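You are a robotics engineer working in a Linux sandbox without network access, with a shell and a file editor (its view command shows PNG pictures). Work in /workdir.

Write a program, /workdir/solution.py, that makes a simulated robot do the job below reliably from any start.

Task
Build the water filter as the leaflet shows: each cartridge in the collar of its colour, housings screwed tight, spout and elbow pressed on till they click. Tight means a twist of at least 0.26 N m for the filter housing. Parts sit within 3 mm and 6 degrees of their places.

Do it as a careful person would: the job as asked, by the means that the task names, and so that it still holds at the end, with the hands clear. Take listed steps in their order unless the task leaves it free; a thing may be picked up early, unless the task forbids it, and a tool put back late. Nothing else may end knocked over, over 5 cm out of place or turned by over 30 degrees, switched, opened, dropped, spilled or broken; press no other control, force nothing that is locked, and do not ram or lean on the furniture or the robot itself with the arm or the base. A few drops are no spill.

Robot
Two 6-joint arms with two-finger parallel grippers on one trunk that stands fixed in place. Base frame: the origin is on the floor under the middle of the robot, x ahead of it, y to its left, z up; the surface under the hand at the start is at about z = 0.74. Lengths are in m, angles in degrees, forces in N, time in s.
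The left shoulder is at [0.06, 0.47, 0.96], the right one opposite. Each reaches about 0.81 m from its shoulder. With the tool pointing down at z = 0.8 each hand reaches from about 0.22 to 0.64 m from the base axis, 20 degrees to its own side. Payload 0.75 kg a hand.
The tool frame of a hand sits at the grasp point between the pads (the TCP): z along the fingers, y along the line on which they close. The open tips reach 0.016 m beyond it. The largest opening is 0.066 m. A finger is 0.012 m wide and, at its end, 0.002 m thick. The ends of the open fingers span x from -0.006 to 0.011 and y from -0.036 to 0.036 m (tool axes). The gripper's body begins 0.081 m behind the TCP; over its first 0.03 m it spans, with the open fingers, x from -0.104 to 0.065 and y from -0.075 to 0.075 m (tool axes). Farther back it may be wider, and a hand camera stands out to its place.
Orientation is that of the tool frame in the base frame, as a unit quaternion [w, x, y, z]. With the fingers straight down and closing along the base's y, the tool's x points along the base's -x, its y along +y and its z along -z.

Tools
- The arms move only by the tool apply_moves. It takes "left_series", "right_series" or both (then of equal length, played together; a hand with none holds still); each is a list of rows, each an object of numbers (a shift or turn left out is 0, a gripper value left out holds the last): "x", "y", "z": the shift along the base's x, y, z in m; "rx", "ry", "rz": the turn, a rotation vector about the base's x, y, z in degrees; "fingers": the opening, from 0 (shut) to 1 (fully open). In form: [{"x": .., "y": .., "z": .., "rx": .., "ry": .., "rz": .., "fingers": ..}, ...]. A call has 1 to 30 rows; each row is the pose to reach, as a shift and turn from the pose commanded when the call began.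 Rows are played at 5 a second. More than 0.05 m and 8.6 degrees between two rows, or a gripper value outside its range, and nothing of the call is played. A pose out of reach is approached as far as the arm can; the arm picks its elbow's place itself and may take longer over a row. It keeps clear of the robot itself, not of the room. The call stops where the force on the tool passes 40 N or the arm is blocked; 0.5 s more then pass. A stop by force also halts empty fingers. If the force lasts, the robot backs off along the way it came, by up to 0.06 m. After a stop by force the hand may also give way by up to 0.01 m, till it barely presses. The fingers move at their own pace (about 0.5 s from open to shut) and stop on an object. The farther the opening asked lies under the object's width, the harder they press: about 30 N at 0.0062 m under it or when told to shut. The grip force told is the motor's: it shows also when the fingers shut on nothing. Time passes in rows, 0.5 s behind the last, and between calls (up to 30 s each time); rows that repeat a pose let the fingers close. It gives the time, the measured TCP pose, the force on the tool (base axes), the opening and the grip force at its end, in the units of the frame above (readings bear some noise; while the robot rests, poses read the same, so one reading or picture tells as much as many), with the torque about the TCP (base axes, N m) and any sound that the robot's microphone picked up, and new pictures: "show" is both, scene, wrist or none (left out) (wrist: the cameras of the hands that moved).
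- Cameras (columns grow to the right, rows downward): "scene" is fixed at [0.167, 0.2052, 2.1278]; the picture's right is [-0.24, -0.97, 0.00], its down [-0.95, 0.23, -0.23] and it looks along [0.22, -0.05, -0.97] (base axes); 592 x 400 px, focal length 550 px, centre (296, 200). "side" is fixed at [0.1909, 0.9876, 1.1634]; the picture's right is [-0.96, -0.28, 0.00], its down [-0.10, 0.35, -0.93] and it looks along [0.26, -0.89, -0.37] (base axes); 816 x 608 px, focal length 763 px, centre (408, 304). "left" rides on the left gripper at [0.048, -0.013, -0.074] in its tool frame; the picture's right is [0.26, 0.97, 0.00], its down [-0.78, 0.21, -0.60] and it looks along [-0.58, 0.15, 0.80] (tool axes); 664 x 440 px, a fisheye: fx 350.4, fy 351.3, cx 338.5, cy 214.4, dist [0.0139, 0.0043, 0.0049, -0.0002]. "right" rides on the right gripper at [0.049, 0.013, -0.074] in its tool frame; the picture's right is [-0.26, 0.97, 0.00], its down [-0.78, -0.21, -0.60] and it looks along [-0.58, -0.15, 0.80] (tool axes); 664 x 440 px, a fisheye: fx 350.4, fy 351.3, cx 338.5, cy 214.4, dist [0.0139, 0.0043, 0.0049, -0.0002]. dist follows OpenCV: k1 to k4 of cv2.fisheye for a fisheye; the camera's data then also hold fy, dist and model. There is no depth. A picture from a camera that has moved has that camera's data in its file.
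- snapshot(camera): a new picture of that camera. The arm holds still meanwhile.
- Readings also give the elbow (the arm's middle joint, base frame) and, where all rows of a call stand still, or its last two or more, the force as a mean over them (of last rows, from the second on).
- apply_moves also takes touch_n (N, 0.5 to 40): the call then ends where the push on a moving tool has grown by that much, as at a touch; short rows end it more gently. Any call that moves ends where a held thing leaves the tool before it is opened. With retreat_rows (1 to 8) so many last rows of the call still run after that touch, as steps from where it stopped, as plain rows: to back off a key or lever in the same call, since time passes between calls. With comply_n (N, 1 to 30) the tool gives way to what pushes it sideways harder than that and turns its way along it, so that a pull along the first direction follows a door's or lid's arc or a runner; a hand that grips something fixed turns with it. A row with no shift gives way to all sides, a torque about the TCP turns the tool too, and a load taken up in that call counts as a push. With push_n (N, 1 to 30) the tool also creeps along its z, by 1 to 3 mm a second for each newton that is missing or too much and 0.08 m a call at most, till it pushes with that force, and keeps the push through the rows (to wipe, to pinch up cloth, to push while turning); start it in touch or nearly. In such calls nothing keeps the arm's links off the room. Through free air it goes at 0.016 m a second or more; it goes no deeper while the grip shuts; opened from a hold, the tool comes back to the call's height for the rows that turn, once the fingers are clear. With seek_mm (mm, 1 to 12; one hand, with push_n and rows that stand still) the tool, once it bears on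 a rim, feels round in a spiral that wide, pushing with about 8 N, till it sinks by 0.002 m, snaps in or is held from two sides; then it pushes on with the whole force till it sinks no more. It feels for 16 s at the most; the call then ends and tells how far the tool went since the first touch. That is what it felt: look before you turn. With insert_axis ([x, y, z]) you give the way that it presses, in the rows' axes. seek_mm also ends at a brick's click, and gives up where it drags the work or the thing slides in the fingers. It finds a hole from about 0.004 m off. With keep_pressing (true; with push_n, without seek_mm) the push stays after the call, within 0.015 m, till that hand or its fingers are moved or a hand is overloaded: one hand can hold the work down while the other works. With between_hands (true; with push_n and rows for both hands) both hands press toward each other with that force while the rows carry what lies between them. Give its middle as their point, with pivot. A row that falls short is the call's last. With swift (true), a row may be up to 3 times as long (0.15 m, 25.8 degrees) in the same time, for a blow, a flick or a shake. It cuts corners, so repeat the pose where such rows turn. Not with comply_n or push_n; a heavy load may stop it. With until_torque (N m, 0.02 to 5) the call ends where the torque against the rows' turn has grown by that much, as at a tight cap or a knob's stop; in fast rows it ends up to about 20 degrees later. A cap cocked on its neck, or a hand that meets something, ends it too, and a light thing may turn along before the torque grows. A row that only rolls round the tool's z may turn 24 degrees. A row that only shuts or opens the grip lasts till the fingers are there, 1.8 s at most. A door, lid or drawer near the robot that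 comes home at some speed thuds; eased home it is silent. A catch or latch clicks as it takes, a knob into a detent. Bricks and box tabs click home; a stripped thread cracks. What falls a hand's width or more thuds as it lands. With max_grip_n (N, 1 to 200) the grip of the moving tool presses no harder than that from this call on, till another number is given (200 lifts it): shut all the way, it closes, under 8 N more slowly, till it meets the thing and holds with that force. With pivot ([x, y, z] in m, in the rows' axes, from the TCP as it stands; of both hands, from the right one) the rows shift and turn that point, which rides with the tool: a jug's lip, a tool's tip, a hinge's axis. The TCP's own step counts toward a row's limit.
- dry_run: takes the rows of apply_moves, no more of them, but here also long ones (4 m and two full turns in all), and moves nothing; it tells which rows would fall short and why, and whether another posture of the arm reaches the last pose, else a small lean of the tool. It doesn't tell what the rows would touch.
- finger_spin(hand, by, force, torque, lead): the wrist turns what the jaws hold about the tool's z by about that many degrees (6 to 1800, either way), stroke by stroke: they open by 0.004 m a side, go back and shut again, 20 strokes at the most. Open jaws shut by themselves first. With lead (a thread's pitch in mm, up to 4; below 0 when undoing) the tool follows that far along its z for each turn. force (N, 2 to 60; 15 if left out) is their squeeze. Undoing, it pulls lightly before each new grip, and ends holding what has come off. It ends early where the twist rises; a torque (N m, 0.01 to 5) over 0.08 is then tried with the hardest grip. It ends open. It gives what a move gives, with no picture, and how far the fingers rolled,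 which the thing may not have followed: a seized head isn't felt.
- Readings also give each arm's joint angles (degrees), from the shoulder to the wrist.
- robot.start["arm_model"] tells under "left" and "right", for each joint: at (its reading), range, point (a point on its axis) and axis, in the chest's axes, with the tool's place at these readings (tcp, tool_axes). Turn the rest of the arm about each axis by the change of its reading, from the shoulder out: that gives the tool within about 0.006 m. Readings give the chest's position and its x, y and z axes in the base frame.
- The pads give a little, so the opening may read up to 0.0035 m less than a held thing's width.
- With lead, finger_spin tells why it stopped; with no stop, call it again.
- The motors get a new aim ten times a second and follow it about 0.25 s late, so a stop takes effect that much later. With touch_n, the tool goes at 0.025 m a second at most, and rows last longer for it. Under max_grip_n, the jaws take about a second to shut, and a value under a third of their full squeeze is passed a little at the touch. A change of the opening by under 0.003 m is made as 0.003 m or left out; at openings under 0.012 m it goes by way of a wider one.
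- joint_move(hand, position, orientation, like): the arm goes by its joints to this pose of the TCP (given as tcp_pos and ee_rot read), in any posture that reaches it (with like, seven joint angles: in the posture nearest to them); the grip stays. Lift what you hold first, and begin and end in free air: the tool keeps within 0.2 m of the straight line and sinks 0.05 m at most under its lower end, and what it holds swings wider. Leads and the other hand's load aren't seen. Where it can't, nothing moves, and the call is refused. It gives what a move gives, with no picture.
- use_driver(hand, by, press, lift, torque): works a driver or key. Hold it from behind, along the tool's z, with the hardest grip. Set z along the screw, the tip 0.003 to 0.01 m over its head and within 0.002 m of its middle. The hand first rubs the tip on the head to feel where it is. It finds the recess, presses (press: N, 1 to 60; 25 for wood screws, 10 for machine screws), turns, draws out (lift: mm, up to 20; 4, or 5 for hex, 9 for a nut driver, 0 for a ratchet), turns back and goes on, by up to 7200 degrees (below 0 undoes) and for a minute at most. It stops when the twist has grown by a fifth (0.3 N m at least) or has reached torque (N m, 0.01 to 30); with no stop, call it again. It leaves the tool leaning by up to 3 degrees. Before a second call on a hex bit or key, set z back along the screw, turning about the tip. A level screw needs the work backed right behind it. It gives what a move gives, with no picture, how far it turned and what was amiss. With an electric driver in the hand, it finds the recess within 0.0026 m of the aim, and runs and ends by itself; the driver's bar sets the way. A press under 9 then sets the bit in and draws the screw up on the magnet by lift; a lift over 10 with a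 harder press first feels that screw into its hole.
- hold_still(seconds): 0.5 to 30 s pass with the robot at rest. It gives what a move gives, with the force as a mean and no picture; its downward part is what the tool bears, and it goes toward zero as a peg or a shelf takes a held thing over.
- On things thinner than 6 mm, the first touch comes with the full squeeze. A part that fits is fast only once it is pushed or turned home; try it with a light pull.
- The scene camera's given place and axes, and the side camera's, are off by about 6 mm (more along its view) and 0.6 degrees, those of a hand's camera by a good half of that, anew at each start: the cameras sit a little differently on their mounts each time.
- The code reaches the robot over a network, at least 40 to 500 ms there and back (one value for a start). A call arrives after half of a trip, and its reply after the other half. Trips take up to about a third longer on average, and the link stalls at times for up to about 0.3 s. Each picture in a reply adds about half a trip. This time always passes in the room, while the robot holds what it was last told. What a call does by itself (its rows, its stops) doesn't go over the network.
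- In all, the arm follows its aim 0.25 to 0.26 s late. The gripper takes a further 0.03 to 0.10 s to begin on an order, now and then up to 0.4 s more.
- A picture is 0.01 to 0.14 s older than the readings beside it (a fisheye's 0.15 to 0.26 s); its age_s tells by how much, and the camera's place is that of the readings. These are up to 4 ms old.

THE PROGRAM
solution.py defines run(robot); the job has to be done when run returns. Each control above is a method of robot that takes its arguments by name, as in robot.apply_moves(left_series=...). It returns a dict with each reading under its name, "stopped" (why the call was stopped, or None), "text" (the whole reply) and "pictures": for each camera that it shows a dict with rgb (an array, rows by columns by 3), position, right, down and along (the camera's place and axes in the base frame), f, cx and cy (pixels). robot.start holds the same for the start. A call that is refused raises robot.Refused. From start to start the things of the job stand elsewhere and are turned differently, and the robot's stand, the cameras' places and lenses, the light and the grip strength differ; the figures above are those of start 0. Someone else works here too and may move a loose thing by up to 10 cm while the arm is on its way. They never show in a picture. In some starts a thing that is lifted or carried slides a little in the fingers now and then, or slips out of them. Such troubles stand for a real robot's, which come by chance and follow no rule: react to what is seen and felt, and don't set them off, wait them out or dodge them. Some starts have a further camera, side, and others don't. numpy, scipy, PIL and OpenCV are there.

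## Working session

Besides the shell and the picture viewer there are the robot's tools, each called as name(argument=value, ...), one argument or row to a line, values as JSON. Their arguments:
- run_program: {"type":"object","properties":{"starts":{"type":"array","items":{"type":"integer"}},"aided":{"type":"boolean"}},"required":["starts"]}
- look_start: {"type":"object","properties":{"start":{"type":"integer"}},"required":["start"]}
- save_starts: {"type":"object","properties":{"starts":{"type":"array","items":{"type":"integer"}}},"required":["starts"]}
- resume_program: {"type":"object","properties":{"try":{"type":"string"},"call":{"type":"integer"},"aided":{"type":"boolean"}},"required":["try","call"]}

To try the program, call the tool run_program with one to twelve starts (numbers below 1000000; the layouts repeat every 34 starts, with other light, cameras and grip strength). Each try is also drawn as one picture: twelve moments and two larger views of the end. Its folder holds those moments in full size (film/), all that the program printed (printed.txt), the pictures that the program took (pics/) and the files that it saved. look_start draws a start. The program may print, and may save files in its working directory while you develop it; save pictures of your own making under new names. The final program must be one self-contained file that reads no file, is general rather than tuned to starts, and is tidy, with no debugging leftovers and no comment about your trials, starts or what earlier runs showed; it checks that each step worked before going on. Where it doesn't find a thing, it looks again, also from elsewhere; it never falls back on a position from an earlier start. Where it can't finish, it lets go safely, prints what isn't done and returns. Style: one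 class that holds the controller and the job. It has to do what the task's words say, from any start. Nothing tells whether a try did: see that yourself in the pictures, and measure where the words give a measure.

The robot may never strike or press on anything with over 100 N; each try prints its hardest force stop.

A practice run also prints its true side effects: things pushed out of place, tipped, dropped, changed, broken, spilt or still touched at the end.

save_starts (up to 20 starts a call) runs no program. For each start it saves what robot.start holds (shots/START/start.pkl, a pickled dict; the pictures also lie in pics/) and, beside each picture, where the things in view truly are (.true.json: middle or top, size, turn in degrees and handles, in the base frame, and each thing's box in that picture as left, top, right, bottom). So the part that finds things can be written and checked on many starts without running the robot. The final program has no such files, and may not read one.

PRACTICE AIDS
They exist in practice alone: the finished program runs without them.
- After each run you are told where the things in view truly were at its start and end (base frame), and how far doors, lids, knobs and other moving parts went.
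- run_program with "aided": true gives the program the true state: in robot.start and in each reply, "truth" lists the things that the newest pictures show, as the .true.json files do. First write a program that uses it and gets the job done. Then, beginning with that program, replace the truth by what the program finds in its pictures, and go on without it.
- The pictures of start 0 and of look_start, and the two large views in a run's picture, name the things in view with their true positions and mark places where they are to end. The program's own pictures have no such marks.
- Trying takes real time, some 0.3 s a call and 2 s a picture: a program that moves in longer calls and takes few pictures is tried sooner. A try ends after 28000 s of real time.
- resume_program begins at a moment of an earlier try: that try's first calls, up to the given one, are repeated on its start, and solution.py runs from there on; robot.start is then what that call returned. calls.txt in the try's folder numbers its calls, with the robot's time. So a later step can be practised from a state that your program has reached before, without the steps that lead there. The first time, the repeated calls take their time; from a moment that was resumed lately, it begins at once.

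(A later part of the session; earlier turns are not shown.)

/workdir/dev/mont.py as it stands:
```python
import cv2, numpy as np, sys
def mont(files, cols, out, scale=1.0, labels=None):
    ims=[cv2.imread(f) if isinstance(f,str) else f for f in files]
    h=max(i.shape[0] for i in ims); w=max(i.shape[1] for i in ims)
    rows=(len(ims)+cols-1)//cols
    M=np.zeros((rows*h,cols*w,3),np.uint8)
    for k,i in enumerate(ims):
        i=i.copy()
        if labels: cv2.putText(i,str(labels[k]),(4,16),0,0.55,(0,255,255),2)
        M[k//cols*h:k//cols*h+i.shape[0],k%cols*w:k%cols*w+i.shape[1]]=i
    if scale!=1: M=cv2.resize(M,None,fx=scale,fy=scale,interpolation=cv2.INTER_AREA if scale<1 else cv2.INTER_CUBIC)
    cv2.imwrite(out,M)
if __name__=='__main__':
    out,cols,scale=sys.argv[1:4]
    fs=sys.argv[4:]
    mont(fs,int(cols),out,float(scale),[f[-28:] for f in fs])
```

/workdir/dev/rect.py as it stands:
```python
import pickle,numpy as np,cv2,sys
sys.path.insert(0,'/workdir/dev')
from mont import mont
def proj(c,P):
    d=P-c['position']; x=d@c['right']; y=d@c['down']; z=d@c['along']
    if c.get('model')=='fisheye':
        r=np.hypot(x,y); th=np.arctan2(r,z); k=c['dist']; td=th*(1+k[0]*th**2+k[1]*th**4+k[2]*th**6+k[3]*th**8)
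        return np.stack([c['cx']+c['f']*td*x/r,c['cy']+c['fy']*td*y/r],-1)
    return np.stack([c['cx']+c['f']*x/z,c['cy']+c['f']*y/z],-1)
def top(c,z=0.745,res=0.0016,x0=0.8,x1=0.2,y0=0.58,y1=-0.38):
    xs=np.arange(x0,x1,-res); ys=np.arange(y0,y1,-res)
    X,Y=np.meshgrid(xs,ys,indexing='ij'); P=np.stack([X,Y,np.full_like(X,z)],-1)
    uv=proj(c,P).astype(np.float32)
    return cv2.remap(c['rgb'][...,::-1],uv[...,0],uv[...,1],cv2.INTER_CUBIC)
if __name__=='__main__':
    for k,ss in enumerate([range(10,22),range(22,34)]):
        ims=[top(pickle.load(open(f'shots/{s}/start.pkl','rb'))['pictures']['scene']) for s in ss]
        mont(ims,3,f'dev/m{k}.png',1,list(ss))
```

View /workdir/dev/m1.png

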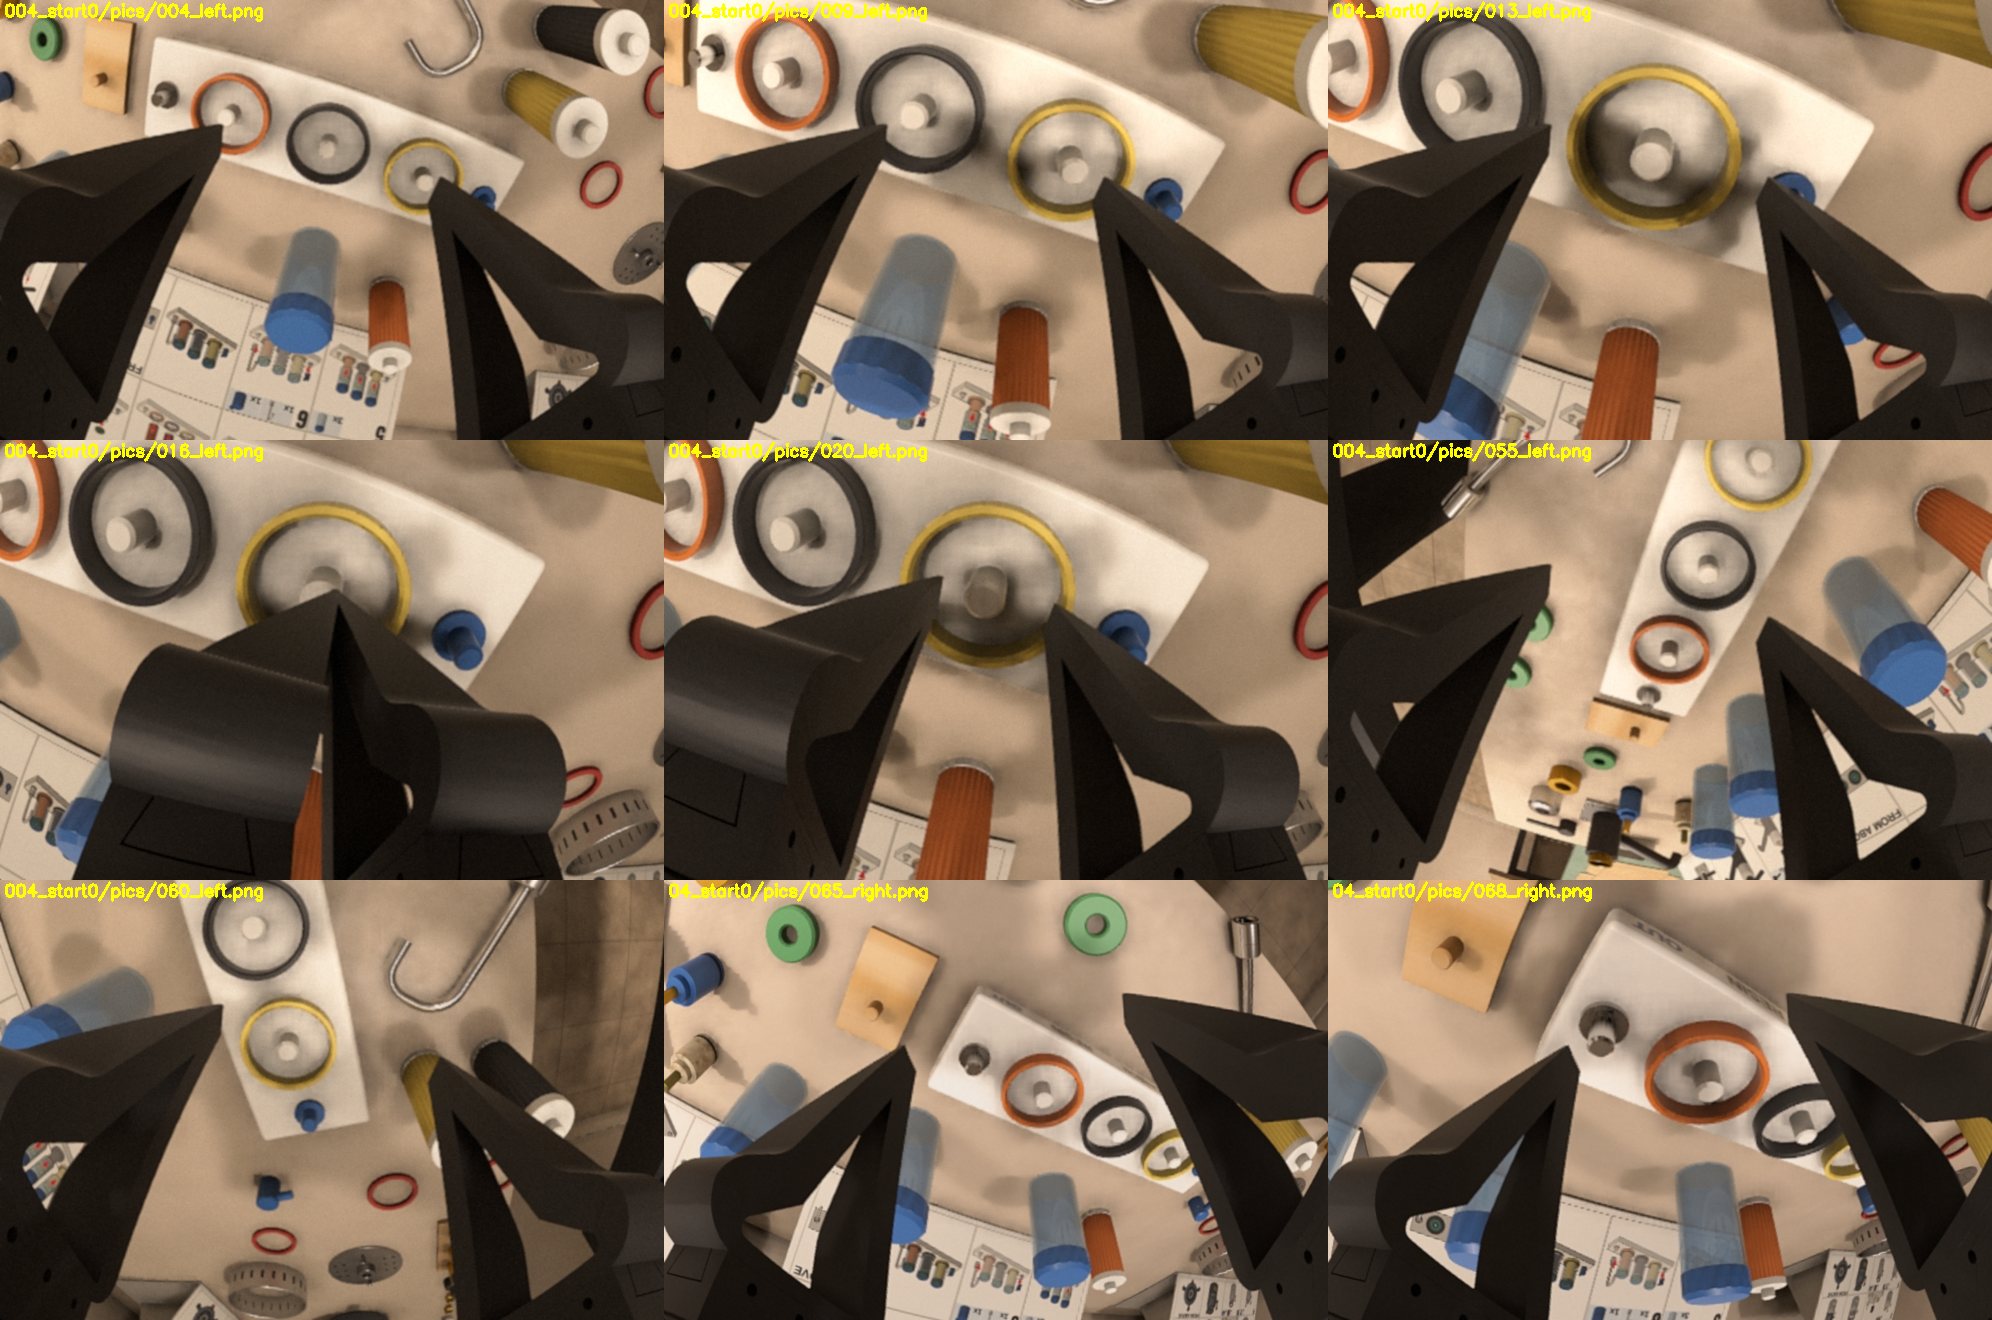

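View /workdir/dev/a.png

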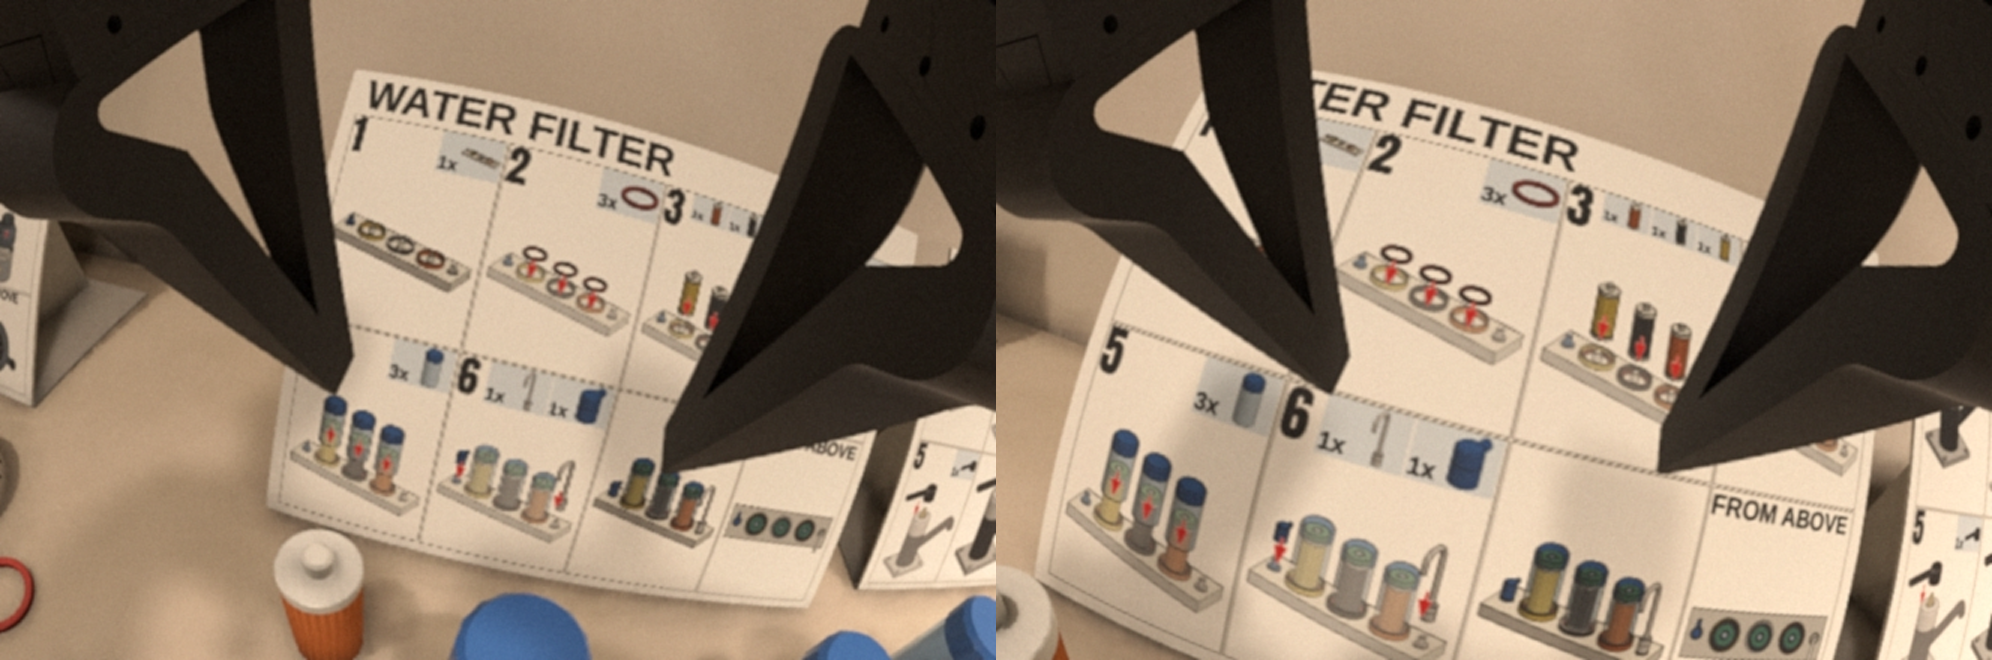

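View /workdir/dev/m0.png

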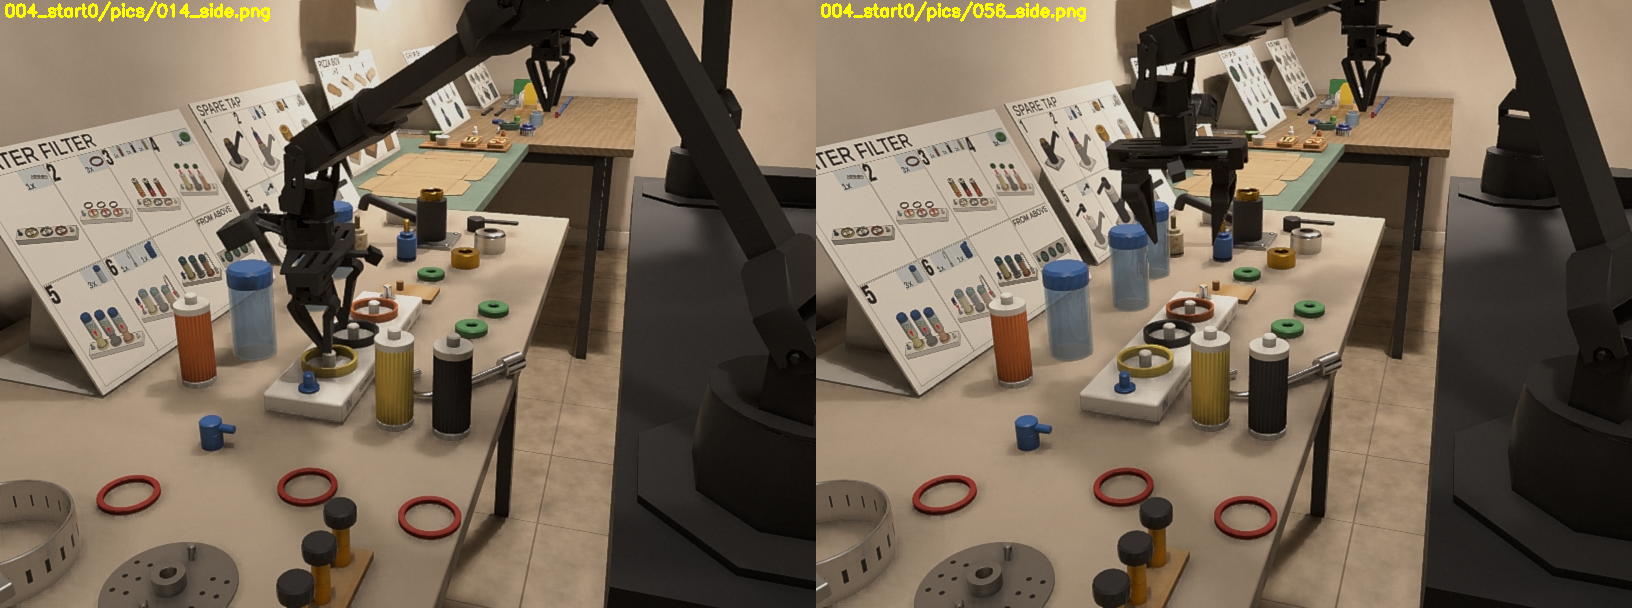

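```bash
cd /workdir; P=runs/004_start0/pics; python3 -c "
import cv2,numpy as np
a=cv2.imread('$P/050_left.png')[::-1,::-1][330:440,300:580]
b=cv2.imread('$P/046_left.png')[::-1,::-1][290:400,290:570]
cv2.imwrite('dev/a.png',cv2.resize(np.vstack([a,b]),None,fx=4,fy=4,interpolation=cv2.INTER_CUBIC))"
```

```text
(no output)
```

View /workdir/dev/a.png

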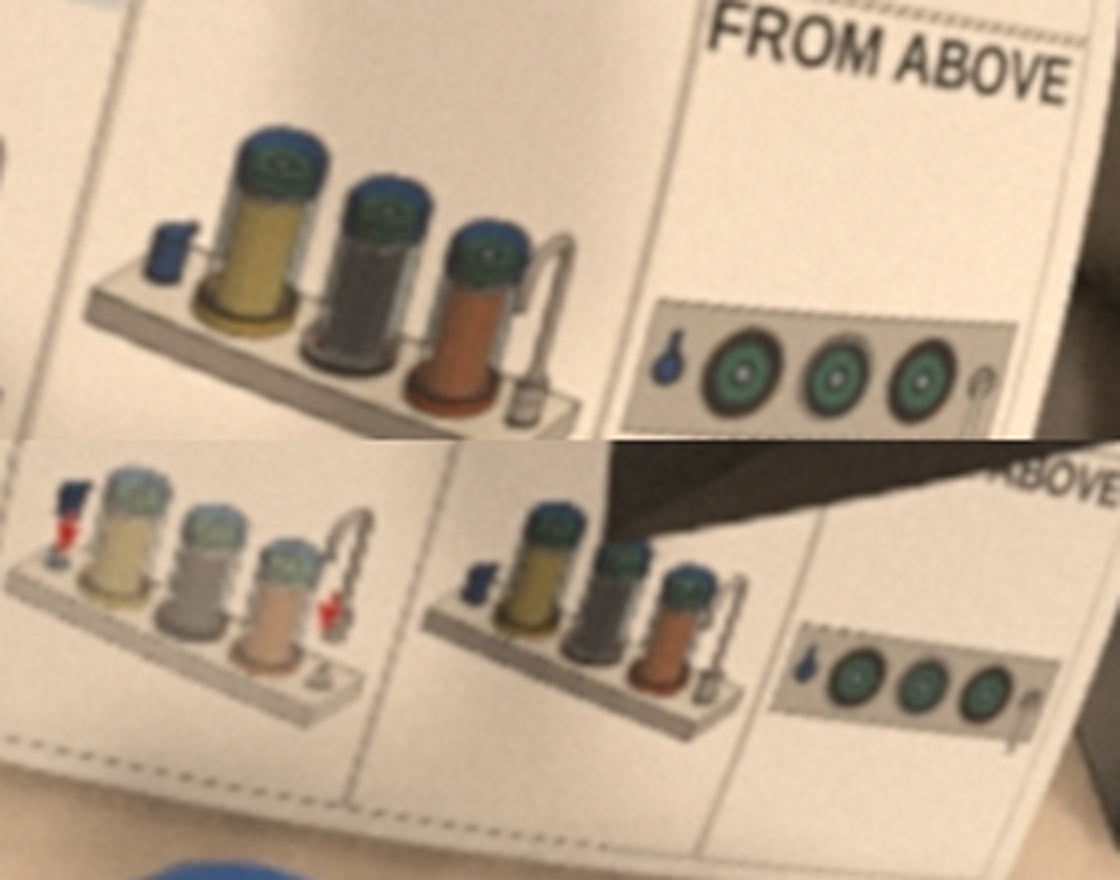

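```bash
cd /workdir; P=runs/004_start0/pics; python3 -c "
import cv2,numpy as np
a=cv2.imread('$P/068_right.png')[20:290,190:520]
b=cv2.imread('$P/013_left.png')[20:290,220:550]
cv2.imwrite('dev/a.png',cv2.resize(np.hstack([a,b]),None,fx=3,fy=3,interpolation=cv2.INTER_CUBIC))"
```

```text
(no output)
```

View /workdir/dev/a.png

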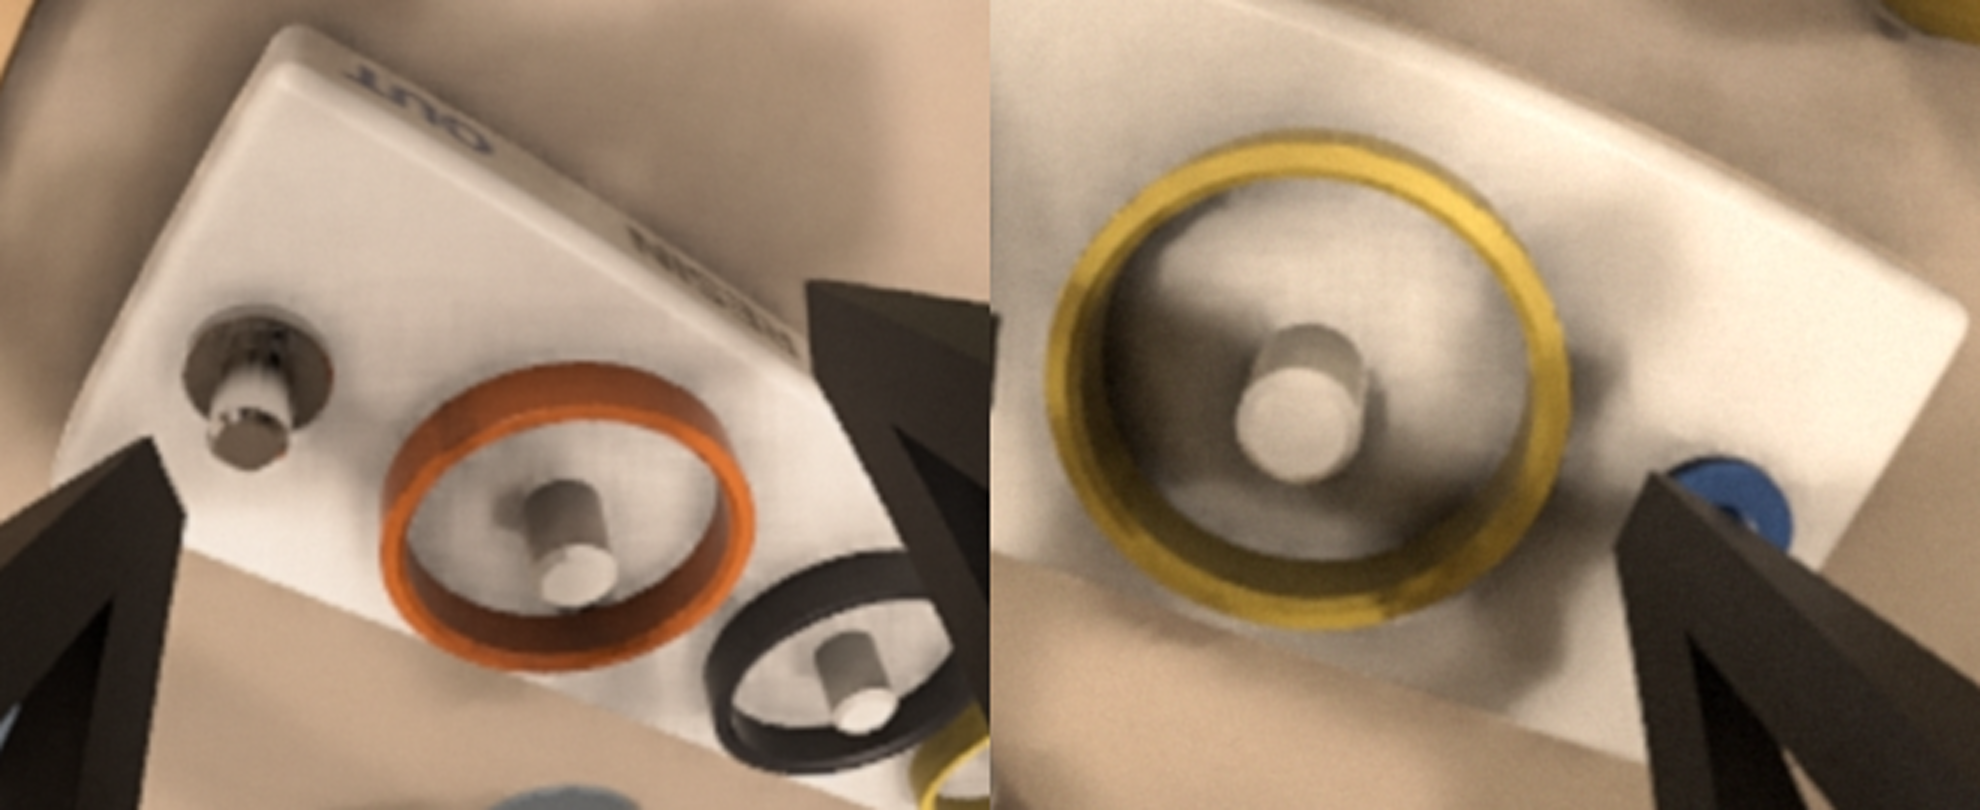

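```bash
cd /workdir; cat > dev/col.py <<'E'
import sys; sys.path.insert(0,'dev')
import json,pickle,numpy as np,cv2,collections
from rect import proj
np.set_printoptions(precision=2,suppress=True,linewidth=200)
S=collections.defaultdict(list)
for s in range(34):
    d=pickle.load(open(f'shots/{s}/start.pkl','rb'))
    for cam in('scene','left','right'):
        c=d['pictures'][cam]; im=cv2.GaussianBlur(c['rgb'].astype(np.float32),(0,0),0.6)
        X,Y=np.meshgrid(np.linspace(.3,.68,40),np.linspace(-.3,.5,60)); uv=proj(c,np.stack([X,Y,X*0+.74],-1)).reshape(-1,2).round().astype(int)
        ok=(uv>=0).all(1)&(uv[:,0]<im.shape[1])&(uv[:,1]<im.shape[0]); px=im[uv[ok,1],uv[ok,0]]
        if len(px)<300: continue
        l=px.mean(1); px=px[l>0.6*np.percentile(l,85)]; ref=np.median(px,0)
        S[cam,'table'].append([*ref,np.log(ref[0]/ref[1]),np.log(ref[1]/ref[2])])
        S[cam,'f'].append([c['f'],c['cx'],c['cy'],*im.shape[:2]])
        L=np.log((im+10)/(ref+10))+np.array([.05,0,-.08]); a=L[...,0]-L[...,1]; b=(L[...,0]+L[...,1])/2-L[...,2]; sat=np.hypot(a,b); hue=np.degrees(np.arctan2(b,a)); lum=(im/ref).max(2)
        for t in json.load(open(f'shots/{s}/pics/000_{cam}.true.json'))['things']:
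            if 'box' not in t or t['name'] in('filter base','swivel spout'): continue
            x0,y0,x1,y1=t['box']; sl=np.s_[y0:y1,x0:x1]
            if sat[sl].size<50: continue
            m=sat[sl]>np.percentile(sat[sl],80)
            if 'carbon' in t['name']: m=lum[sl]<np.percentile(lum[sl],30)
            elif np.median(sat[sl][m])<0.25: continue
            S[cam,t['name']].append([np.median(hue[sl][m]%360),np.median(sat[sl][m]),np.median(lum[sl][m])])
for k in sorted(S,key=lambda k:k[::-1]):
    v=np.array(S[k]); print(k,len(v),np.percentile(v,5,0),np.median(v,0),np.percentile(v,95,0))
E
python3 dev/col.py 2>&1 | grep -v Warn; python3 dev/mont.py dev/m1.png 5 0.55 shots/{1,2,4,6,7,8,9,10,11,12,13,16,18,23,31}/pics/000_left.png
```

```text
('left', 'carbon cartridge') 30 [55.49  0.02  0.1 ] [63.36  0.04  0.23] [88.86  0.16  0.27]
('right', 'carbon cartridge') 11 [56.64  0.05  0.1 ] [60.95  0.08  0.18] [74.57  0.17  0.28]
('scene', 'carbon cartridge') 34 [58.64  0.03  0.21] [66.48  0.08  0.25] [115.24   0.16   0.67]
('left', 'centring ring') 37 [161.07   0.34   0.6 ] [164.22   0.42   0.87] [166.83   0.47   1.  ]
('right', 'centring ring') 47 [160.23   0.39   0.51] [165.34   0.48   0.81] [166.94   0.52   0.96]
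('scene', 'centring ring') 101 [158.63   0.3    0.59] [164.18   0.37   0.9 ] [166.77   0.46   1.06]
('left', 'f') 34 [350.4 338.5 214.4 440.  664. ] [350.4 338.5 214.4 440.  664. ] [350.4 338.5 214.4 440.  664. ]
('right', 'f') 34 [350.4 338.5 214.4 440.  664. ] [350.4 338.5 214.4 440.  664. ] [350.4 338.5 214.4 440.  664. ]
('scene', 'f') 34 [385.99 296.   200.   400.   592.  ] [489.3 296.  200.  400.  592. ] [549.5 296.  200.  400.  592. ]
('left', 'filter housing') 51 [234.02   0.52   0.8 ] [235.4    0.82   1.17] [237.87   0.86   1.3 ]
('right', 'filter housing') 67 [233.65   0.71   0.89] [235.68   0.83   1.17] [237.71   0.87   1.28]
('scene', 'filter housing') 100 [234.47   0.44   1.01] [235.73   0.82   1.17] [241.96   0.87   1.29]
('left', 'housing seal') 75 [31.13  0.7   0.7 ] [32.2   0.76  0.77] [34.28  0.83  0.9 ]
('right', 'housing seal') 12 [32.39  0.53  0.53] [33.59  0.72  0.71] [40.53  0.83  0.84]
('scene', 'housing seal') 97 [33.67  0.48  0.62] [36.88  0.57  0.76] [39.7   0.7   0.83]
('left', 'inlet elbow') 22 [235.7    0.59   0.92] [237.66   0.71   1.09] [240.35   0.82   1.19]
('right', 'inlet elbow') 4 [238.26   0.44   0.4 ] [240.89   0.47   0.42] [242.44   0.7    0.89]
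('scene', 'inlet elbow') 32 [236.25   0.34   0.94] [238.51   0.66   1.1 ] [244.69   0.82   1.21]
('left', 'knurled clamp nut') 4 [76.02  1.15  0.54] [76.34  1.28  0.62] [77.07  1.32  0.63]
('right', 'knurled clamp nut') 13 [76.75  1.09  0.66] [77.85  1.11  0.82] [78.49  1.17  1.05]
('scene', 'knurled clamp nut') 11 [73.01  0.8   0.46] [77.3   1.    0.68] [78.37  1.15  1.21]
('left', 'resin cartridge') 23 [55.51  0.94  0.51] [56.61  0.98  0.67] [57.51  1.05  0.8 ]
('right', 'resin cartridge') 3 [56.6   0.41  0.42] [56.96  0.97  0.62] [64.67  1.    0.64]
('scene', 'resin cartridge') 34 [53.86  0.36  0.49] [55.73  0.93  0.67] [56.87  0.99  0.75]
('left', 'sediment cartridge') 27 [78.26  0.66  0.42] [80.1   0.78  0.77] [81.12  0.8   0.88]
('right', 'sediment cartridge') 4 [74.41  0.29  0.45] [77.21  0.54  0.7 ] [81.2   0.79  0.9 ]
('scene', 'sediment cartridge') 31 [76.99  0.49  0.54] [79.19  0.73  0.74] [80.38  0.76  0.83]
('left', 'spout holder') 16 [65.23  0.4   0.63] [67.    0.47  0.84] [67.85  0.5   1.05]
('right', 'spout holder') 18 [65.62  0.46  0.75] [67.58  0.51  0.88] [68.49  0.55  1.  ]
('scene', 'spout holder') 19 [64.46  0.34  0.69] [66.49  0.42  0.87] [67.86  0.48  1.15]
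('left', 'table') 34 [164.09 142.44 116.29   0.06   0.11] [190.9  169.05 144.75   0.11   0.16] [221.97 201.23 176.02   0.15   0.22]
('right', 'table') 34 [153.7  139.76 113.45   0.01   0.1 ] [180.48 163.34 139.36   0.11   0.16] [223.6  200.96 175.32   0.17   0.23]
('scene', 'table') 34 [154.33 139.8  114.45   0.07   0.13] [176.73 159.17 137.86   0.11   0.16] [217.29 193.14 163.59   0.16   0.2 ]
```

View /workdir/dev/m1.png

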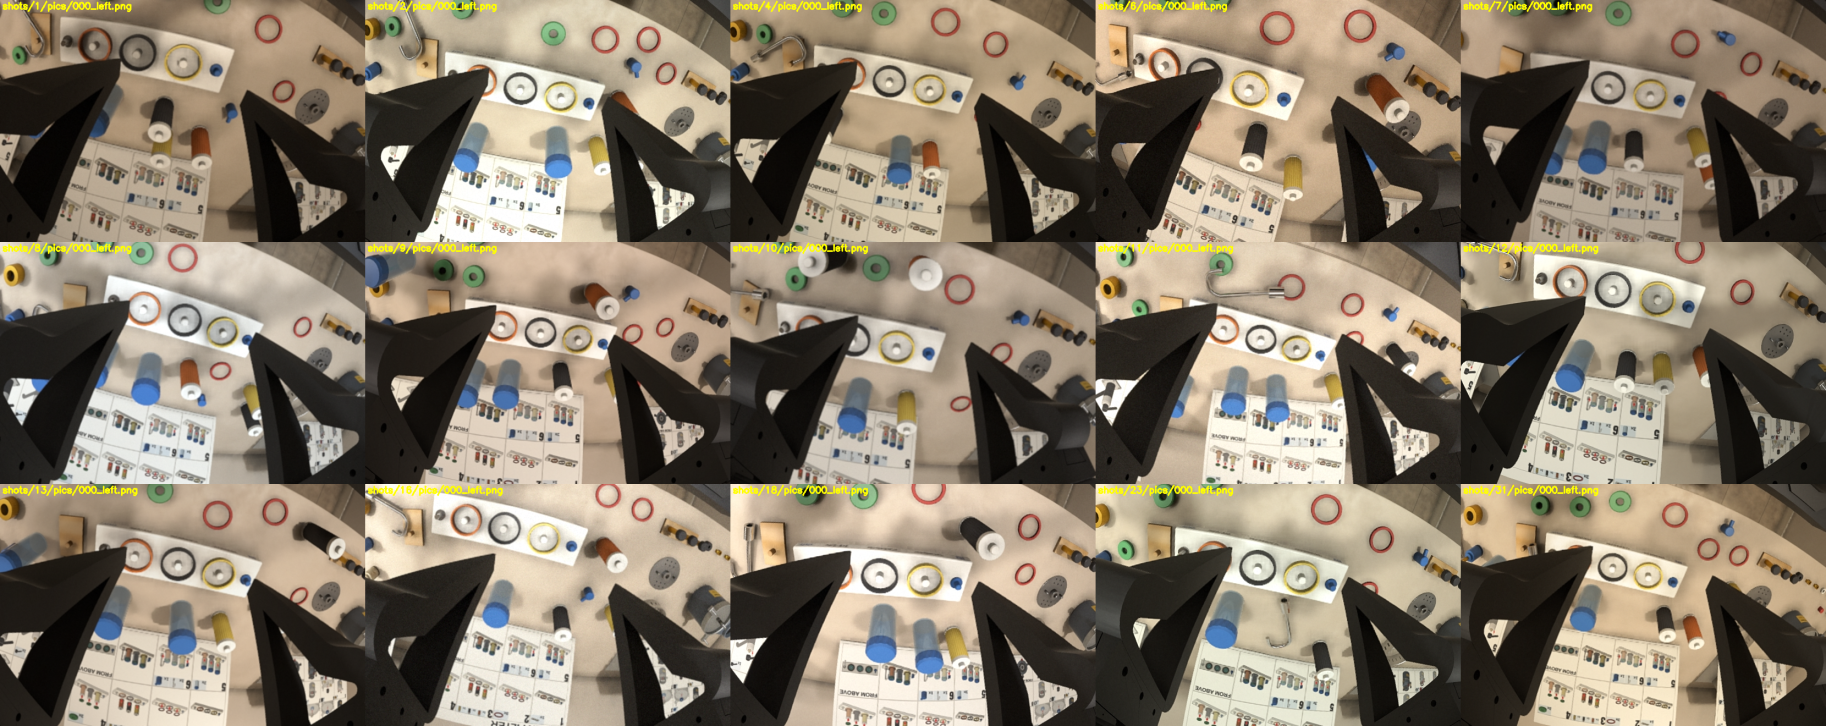

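```bash
cd /workdir; mkdir -p src; cat > src/a_geom.py <<'E'
import itertools

import cv2
import numpy as np
from scipy.spatial.transform import Rotation

DEG = np.pi / 180
MM = 0.001
X, Y, Z = np.eye(3)


# ---------------------------------------------------------------- geometry

def rot(vector):
    """Rotation matrix of a rotation vector in radians."""
    return cv2.Rodrigues(np.asarray(vector, float))[0]


def rotvec(matrix):
    return Rotation.from_matrix(matrix).as_rotvec()


def frame(position=(0, 0, 0), axes=np.eye(3)):
    pose = np.eye(4)
    pose[:3, :3], pose[:3, 3] = axes, position
    return pose


def inv(pose):
    return frame(-pose[:3, :3].T @ pose[:3, 3], pose[:3, :3].T)


def apply(pose, points):
    return np.asarray(points) @ pose[:3, :3].T + pose[:3, 3]


def moved(pose, shift=(0, 0, 0), turn=(0, 0, 0), about=None):
    """The pose turned about a point (its own origin if none is given), then shifted."""
    about = pose[:3, 3] if about is None else about
    axes = rot(turn)
    return frame(about + axes @ (pose[:3, 3] - about) + shift, axes @ pose[:3, :3])


def gap(start, end):
    """Shift and rotation vector that lead from one pose to another."""
    return np.r_[end[:3, 3] - start[:3, 3], rotvec(end[:3, :3] @ start[:3, :3].T)]


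def norm(vector):
    return np.linalg.norm(vector, axis=-1)


def unit(vector):
    return vector / (norm(vector)[..., None] + 1e-12)


def wrap(angle):
    return (angle + np.pi) % (2 * np.pi) - np.pi


def heading(vector):
    return np.arctan2(vector[1], vector[0])


def level(angle):
    """Horizontal unit vector with this heading."""
    return np.stack([np.cos(angle), np.sin(angle), 0 * angle], -1)


def swing(start, end):
    """Smallest rotation vector that turns one direction into another."""
    axis = np.cross(start, end)
    return unit(axis) * np.arctan2(norm(axis), start @ end)


def ramp(value, zero, one):
    return np.clip((value - zero) / (one - zero), 0, 1)


class Tube:
    """A solid or hollow cylinder of one colour; sizes are given in millimetres."""

    def __init__(self, colour, start, end, radius, bore=0.0):
        start, end = np.array(start) * MM, np.array(end) * MM
        self.colour, self.radius, self.bore = colour, radius * MM, bore * MM
        self.length = norm(end - start)
        self.pose = frame(start, rot(swing(Z, unit(end - start + 1e-12 * X))))

    def hit(self, eye, rays):
        """Distance along each ray to the tube, infinite where it is missed."""
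        eye, rays = apply(inv(self.pose), eye), rays @ self.pose[:3, :3] + 1e-12
        ends = np.sort([-eye[2] / rays[:, 2], (self.length - eye[2]) / rays[:, 2]], 0)
        flat = rays[:, 0] ** 2 + rays[:, 1] ** 2
        middle = -(rays[:, :2] @ eye[:2]) / flat
        miss = eye[:2] @ eye[:2] - middle ** 2 * flat
        outer, inner = (np.sqrt(np.maximum(r ** 2 - miss, 0) / flat) for r in (self.radius, self.bore))
        near = np.maximum(ends[0], middle - outer)
        near = np.where(abs(near - middle) < inner, middle + inner, near)
        return np.where((near < np.minimum(ends[1], middle + outer)) & (near > 0), near, np.inf)

    def rims(self, eye, spacing):
        """Points and tangents of every line that may bound the tube as seen from the eye."""
        eye = apply(inv(self.pose), eye)
        step = spacing * norm(eye - Z * self.length / 2)
        points, tangents = [], []
        for radius, z in itertools.product({self.radius, self.bore} - {0}, (0, self.length)):
            angles = np.linspace(0, 2 * np.pi, int(np.clip(6.3 * radius / step, 8, 120)), endpoint=False)
            points.append(radius * level(angles) + z * Z)
            tangents.append(level(angles + np.pi / 2))
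        if norm(eye[:2]) > self.radius:
            count = int(np.clip(self.length / step, 1, 60))
            heights = (np.arange(count)[:, None] + 0.5) / count * self.length
            for side in (-1, 1):
                angle = heading(eye) + side * np.arccos(self.radius / norm(eye[:2]))
                points.append(self.radius * level(angle) + heights * Z)
                tangents.append(np.tile(Z, (count, 1)))
        return apply(self.pose, np.vstack(points)), np.vstack(tangents) @ self.pose[:3, :3].T


def upright(colour, bottom, top, radius, bore=0.0, x=0.0):
    return Tube(colour, (x, 0, bottom), (x, 0, top), radius, bore)
E
cat > dev/v0.py <<'E'
exec(open('/workdir/src/a_geom.py').read())
import pickle,glob
from scipy.optimize import least_squares
np.set_printoptions(precision=2,suppress=True,linewidth=200)
HUES={'red':(32,0.76),'orange':(56,0.9),'yellow':(80,0.75),'green':(164,0.45),'blue':(236,0.8)}
class Picture:
    def __init__(s,c):
        s.c=c; s.rgb=cv2.GaussianBlur(c['rgb'].astype(np.float32),(0,0),0.7)
        R=np.column_stack([c['right'],c['down'],c['along']]); s.pose=frame(c['position'],Rotation.from_matrix(R).as_matrix())
        px=s.rgb[::4,::4].reshape(-1,3); l=px.mean(1); ref=np.median(px[l>0.6*np.percentile(l,85)],0)
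        L=np.log((s.rgb+10)/(ref+10))+np.array([.05,0,-.08],np.float32); a=L[...,0]-L[...,1]; b=(L[...,0]+L[...,1])/2-L[...,2]
        s.sat=np.hypot(a,b); s.hue=np.arctan2(b,a); s.lum=(s.rgb/ref).max(2); s.maps={}
    def like(s,col):
        if col not in s.maps:
            if col in HUES:
                h,sat=HUES[col]; m=ramp(abs(wrap(s.hue-h*DEG))/DEG,*((18,9) if h<100 else (40,20)))*ramp(s.sat,.25*sat,.75*sat)
            elif col=='black': m=ramp(s.lum,.75,.35)*ramp(s.sat,.45,.3)
            elif col=='white': m=ramp(s.lum,.7,1.2)*ramp(s.sat,.4,.15)
            s.maps[col]=m.astype(np.float32)
        return s.maps[col]
    def project(s,P):
        c=s.c; x,y,z=np.moveaxis(P,-1,0)
        if 'dist' in c:
            r=np.hypot(x,y)+1e-12; th=np.arctan2(r,z); k=th*np.polyval([*c['dist'][::-1],1],th*th)/r
        else: k=1/z
        return np.stack([c['cx']+c['f']*k*x,c['cy']+c.get('fy',c['f'])*k*y],-1)-OFF
    def sample(s,m,uv):
        u=uv.reshape(-1,uv.shape[-2],2).astype(np.float32)
        return cv2.remap(m,u,None,cv2.INTER_LINEAR,borderMode=cv2.BORDER_REPLICATE).reshape(uv.shape[:-1]+m.shape[2:])
OFF=0.0
def outline(shape,T,spacing=0.012,eps=0.003):
    eye=inv(T)[:3,3]; out=[]
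    P,Tn,I=[],[],[]
    for i,t in enumerate(shape):
        p,tn=t.rims(eye,spacing); P.append(p); Tn.append(tn); I.append(np.full(len(p),i))
    P,Tn,I=np.vstack(P),np.vstack(Tn),np.concatenate(I)
    d=unit(P-eye); N=unit(np.cross(d,Tn)); names=np.array([t.colour for t in shape]+['none'])
    def seen(e):
        h=np.array([t.hit(eye,d+e*N) for t in shape]+[np.full(len(d),9.)]); return names[h.argmin(0)],h.min(0)
    (a,da),(b,db)=seen(1e-4),seen(-1e-4); a2,b2=seen(eps)[0],seen(-eps)[0]
    own=names[I]; keep=(a!=b)&((a==own)|(b==own))&(a==a2)&(b==b2)&(np.minimum(da,db)>norm(P-eye)-0.003)
    N=np.where((a==own)[:,None],-N,N)
    return P[keep],N[keep],own[keep],np.where(a==own,b,a)[keep]
def measure(pic,T,P,N,own,L):
    Pc=apply(T,P); uv=pic.project(Pc); tn=unit(pic.project(Pc+1e-4*np.cross(N@T[:3,:3].T,unit(Pc)))-uv); n=np.c_[-tn[:,1],tn[:,0]]
    n*=np.sign(((pic.project(apply(T,P+1e-4*N))-uv)*n).sum(1))[:,None]
    t=np.arange(-L-3,L+3.1,.5); g=uv[:,None]+t[None,:,None]*n[:,None]
    rgb=sum(pic.sample(pic.rgb,g+k*tn[:,None]) for k in(-1.2,0,1.2))/3
    m=np.zeros(g.shape[:2])
    for c in set(own): m[own==c]=pic.sample(pic.like(c),g[own==c])
    step=(m[:,:-12]+m[:,2:-10]-m[:,10:-2]-m[:,12:])/2
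    gr=norm(rgb[:,2:]-rgb[:,:-2])
    sc=np.clip(step,0,.6)*np.sqrt(gr[:,5:-5])*(1-.3*(t[6:-6]/L)**2)
    k=sc.argmax(1); r=np.arange(len(k)); j=k+5
    j=j+np.array([gr[r,j+o] for o in(-2,-1,0,1,2)]).argmax(0)-2
    y0,y1,y2=gr[r,j-2],gr[r,j],gr[r,j+2]; off=t[j+1]+np.clip(.5*(y0-y2)/(y0-2*y1+y2-1e-6),-1,1)
    e=uv+off[:,None]*n; h,w=pic.lum.shape
    ok=(step[r,k]>.25)&(y1>4)&(e>3).all(1)&(e<[w-4,h-4]).all(1)
    return e,n,ok
def coarse(pic,T,P,N,own,span=70):
    Pc=apply(T,P); Nc=N@T[:3,:3].T*norm(Pc)[:,None]*0.008; best=(-9,None); c=Pc.mean(0)
    s=np.arange(-span,span+1,3)/350; sub=slice(None,None,max(1,len(P)//150))
    bl={k:cv2.GaussianBlur(pic.like(k),(0,0),1.5) for k in set(own)}
    e1=unit(np.cross(c,Y)); e2=unit(np.cross(c,e1)); W=np.array([a*e1+b*e2 for a in s for b in s]); Rs=Rotation.from_rotvec(W).as_matrix()
    for roll in(-4,-2,0,2,4):
      for sc in(-.06,0,.06):
        M=moved(np.eye(4),c*sc,unit(c)*roll*DEG); tot=0
        for k in bl:
            q=own[sub]==k
            if q.any():
              for sg in(-1,1): tot=tot-sg*pic.sample(bl[k],pic.project(np.einsum('rij,nj->rni',Rs,apply(M,(Pc+sg*Nc)[sub][q])))).sum(1)
        i=tot.argmax()
        if tot[i]>best[0]: best=(tot[i],frame(axes=Rs[i])@M@T)
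    return best[1]
def fit(pic,shape,T,Ls=(10,6,3,2),dof=6):
    for L in Ls:
        P,N,own,oth=outline(shape,T); k=own!='white'; P,N,own=P[k],N[k],own[k]; e,n,ok=measure(pic,T,P,N,own,L)
        f=lambda x:((pic.project(apply(moved(T,x[:3]*MM,x[3:]*DEG),P[ok]))-e[ok])*n[ok]).sum(1)
        r=least_squares(f,np.zeros(6),loss='cauchy',f_scale=L/5); T=moved(T,r.x[:3]*MM,r.x[3:]*DEG)
    return T,r.fun,e[ok]
def draw(pic,items,z=2):
    im=cv2.resize(pic.c['rgb'][...,::-1],None,fx=z,fy=z,interpolation=cv2.INTER_CUBIC)
    for shape,T in items:
        for u in pic.project(apply(T,outline(shape,T)[0])): cv2.circle(im,tuple((((u+.5)*z-.5)*16).round().astype(int).tolist()),14,(0,255,0),-1,cv2.LINE_AA,4)
    return im
def base(p):
    sp,ro,ri,rc,z0,z1,zc,xi,rf,zf,rs,zs=p; S=[]
    for c,x in zip(('yellow','black','orange'),(-sp,0,sp)):
        S+=[upright(c,z0,zc,ro,ri,x),upright(c,zc,z1,ro,rc,x),upright('white',z0,z0+18,7,0,x)]
    return S+[upright('blue',z0,zf,rf,0,-xi),upright('blue',zf,zs,rs,0,-xi)]
P0=np.array([83,33.5,29,31,26,36,34,145,12,29,5.5,46.])
E
cat > dev/t1.py <<'E'
exec(open('/workdir/dev/v0.py').read())
import sys; sys.path.insert(0,'dev'); from mont import mont
W=frame([.503,.16,.74],rot(-90*DEG*Z)); ims=[]; V=[]
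for f in sorted(glob.glob('runs/004_start0/v*pkl')):
    if 'side' in f or 'scene' in f or 'leaf' in f: continue
    c=pickle.load(open(f,'rb')); pic=Picture(c); T=inv(pic.pose)@W; S=base(P0)
    P,N,own,_=outline(S,T); k=(own!='white'); T=coarse(pic,T,P[k],N[k],own[k]); T,r,e=fit(pic,S,T)
    h=c['cam']; q=c['state'][h+'_ee_rot']; tool=frame(c['state'][h+'_tcp_pos'],Rotation.from_quat(q[1:]+q[:1]).as_matrix())
    g=gap(tool,W@inv(T)@inv(pic.pose)@tool); print(f[16:],len(r),np.median(abs(r)).round(2),g[:3]/MM,g[3:]/DEG)
    ims.append(draw(pic,[(S,T)],1)); V.append((pic,T))
mont(ims,3,'dev/m1.png')
E
time python3 dev/t1.py
```

```text
v000_left_a.pkl 339 0.22 [-10.78   2.26   4.68] [-4.33  1.62  3.66]
v001_left_b.pkl 517 0.38 [-5.63  3.2   4.65] [-4.28  1.    4.77]
v002_left_c.pkl 483 0.49 [-4.93  3.05  3.53] [-4.41  0.37  5.44]
v004_left_shut.pkl 483 0.53 [-5.03  3.67  3.78] [-4.12  0.34  5.46]
v006_left_half.pkl 503 0.54 [-4.88  3.65  3.59] [-4.18  0.39  5.45]
v009_left_d.pkl 342 0.2 [-2.81  7.06  5.88] [-4.78  1.59  4.54]
v011_left_e.pkl 294 0.21 [-6.97 -3.01  5.49] [-4.48  2.49  3.96]
v012_right_f.pkl 292 0.26 [-1.7  -1.59  3.97] [ 0.86 -1.36 -2.48]
v013_right_g.pkl 316 0.5 [-0.76 -2.89  3.78] [ 1.41 -0.93 -2.42]
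real	0m16.379s
user	0m12.951s
sys	0m2.288s
```

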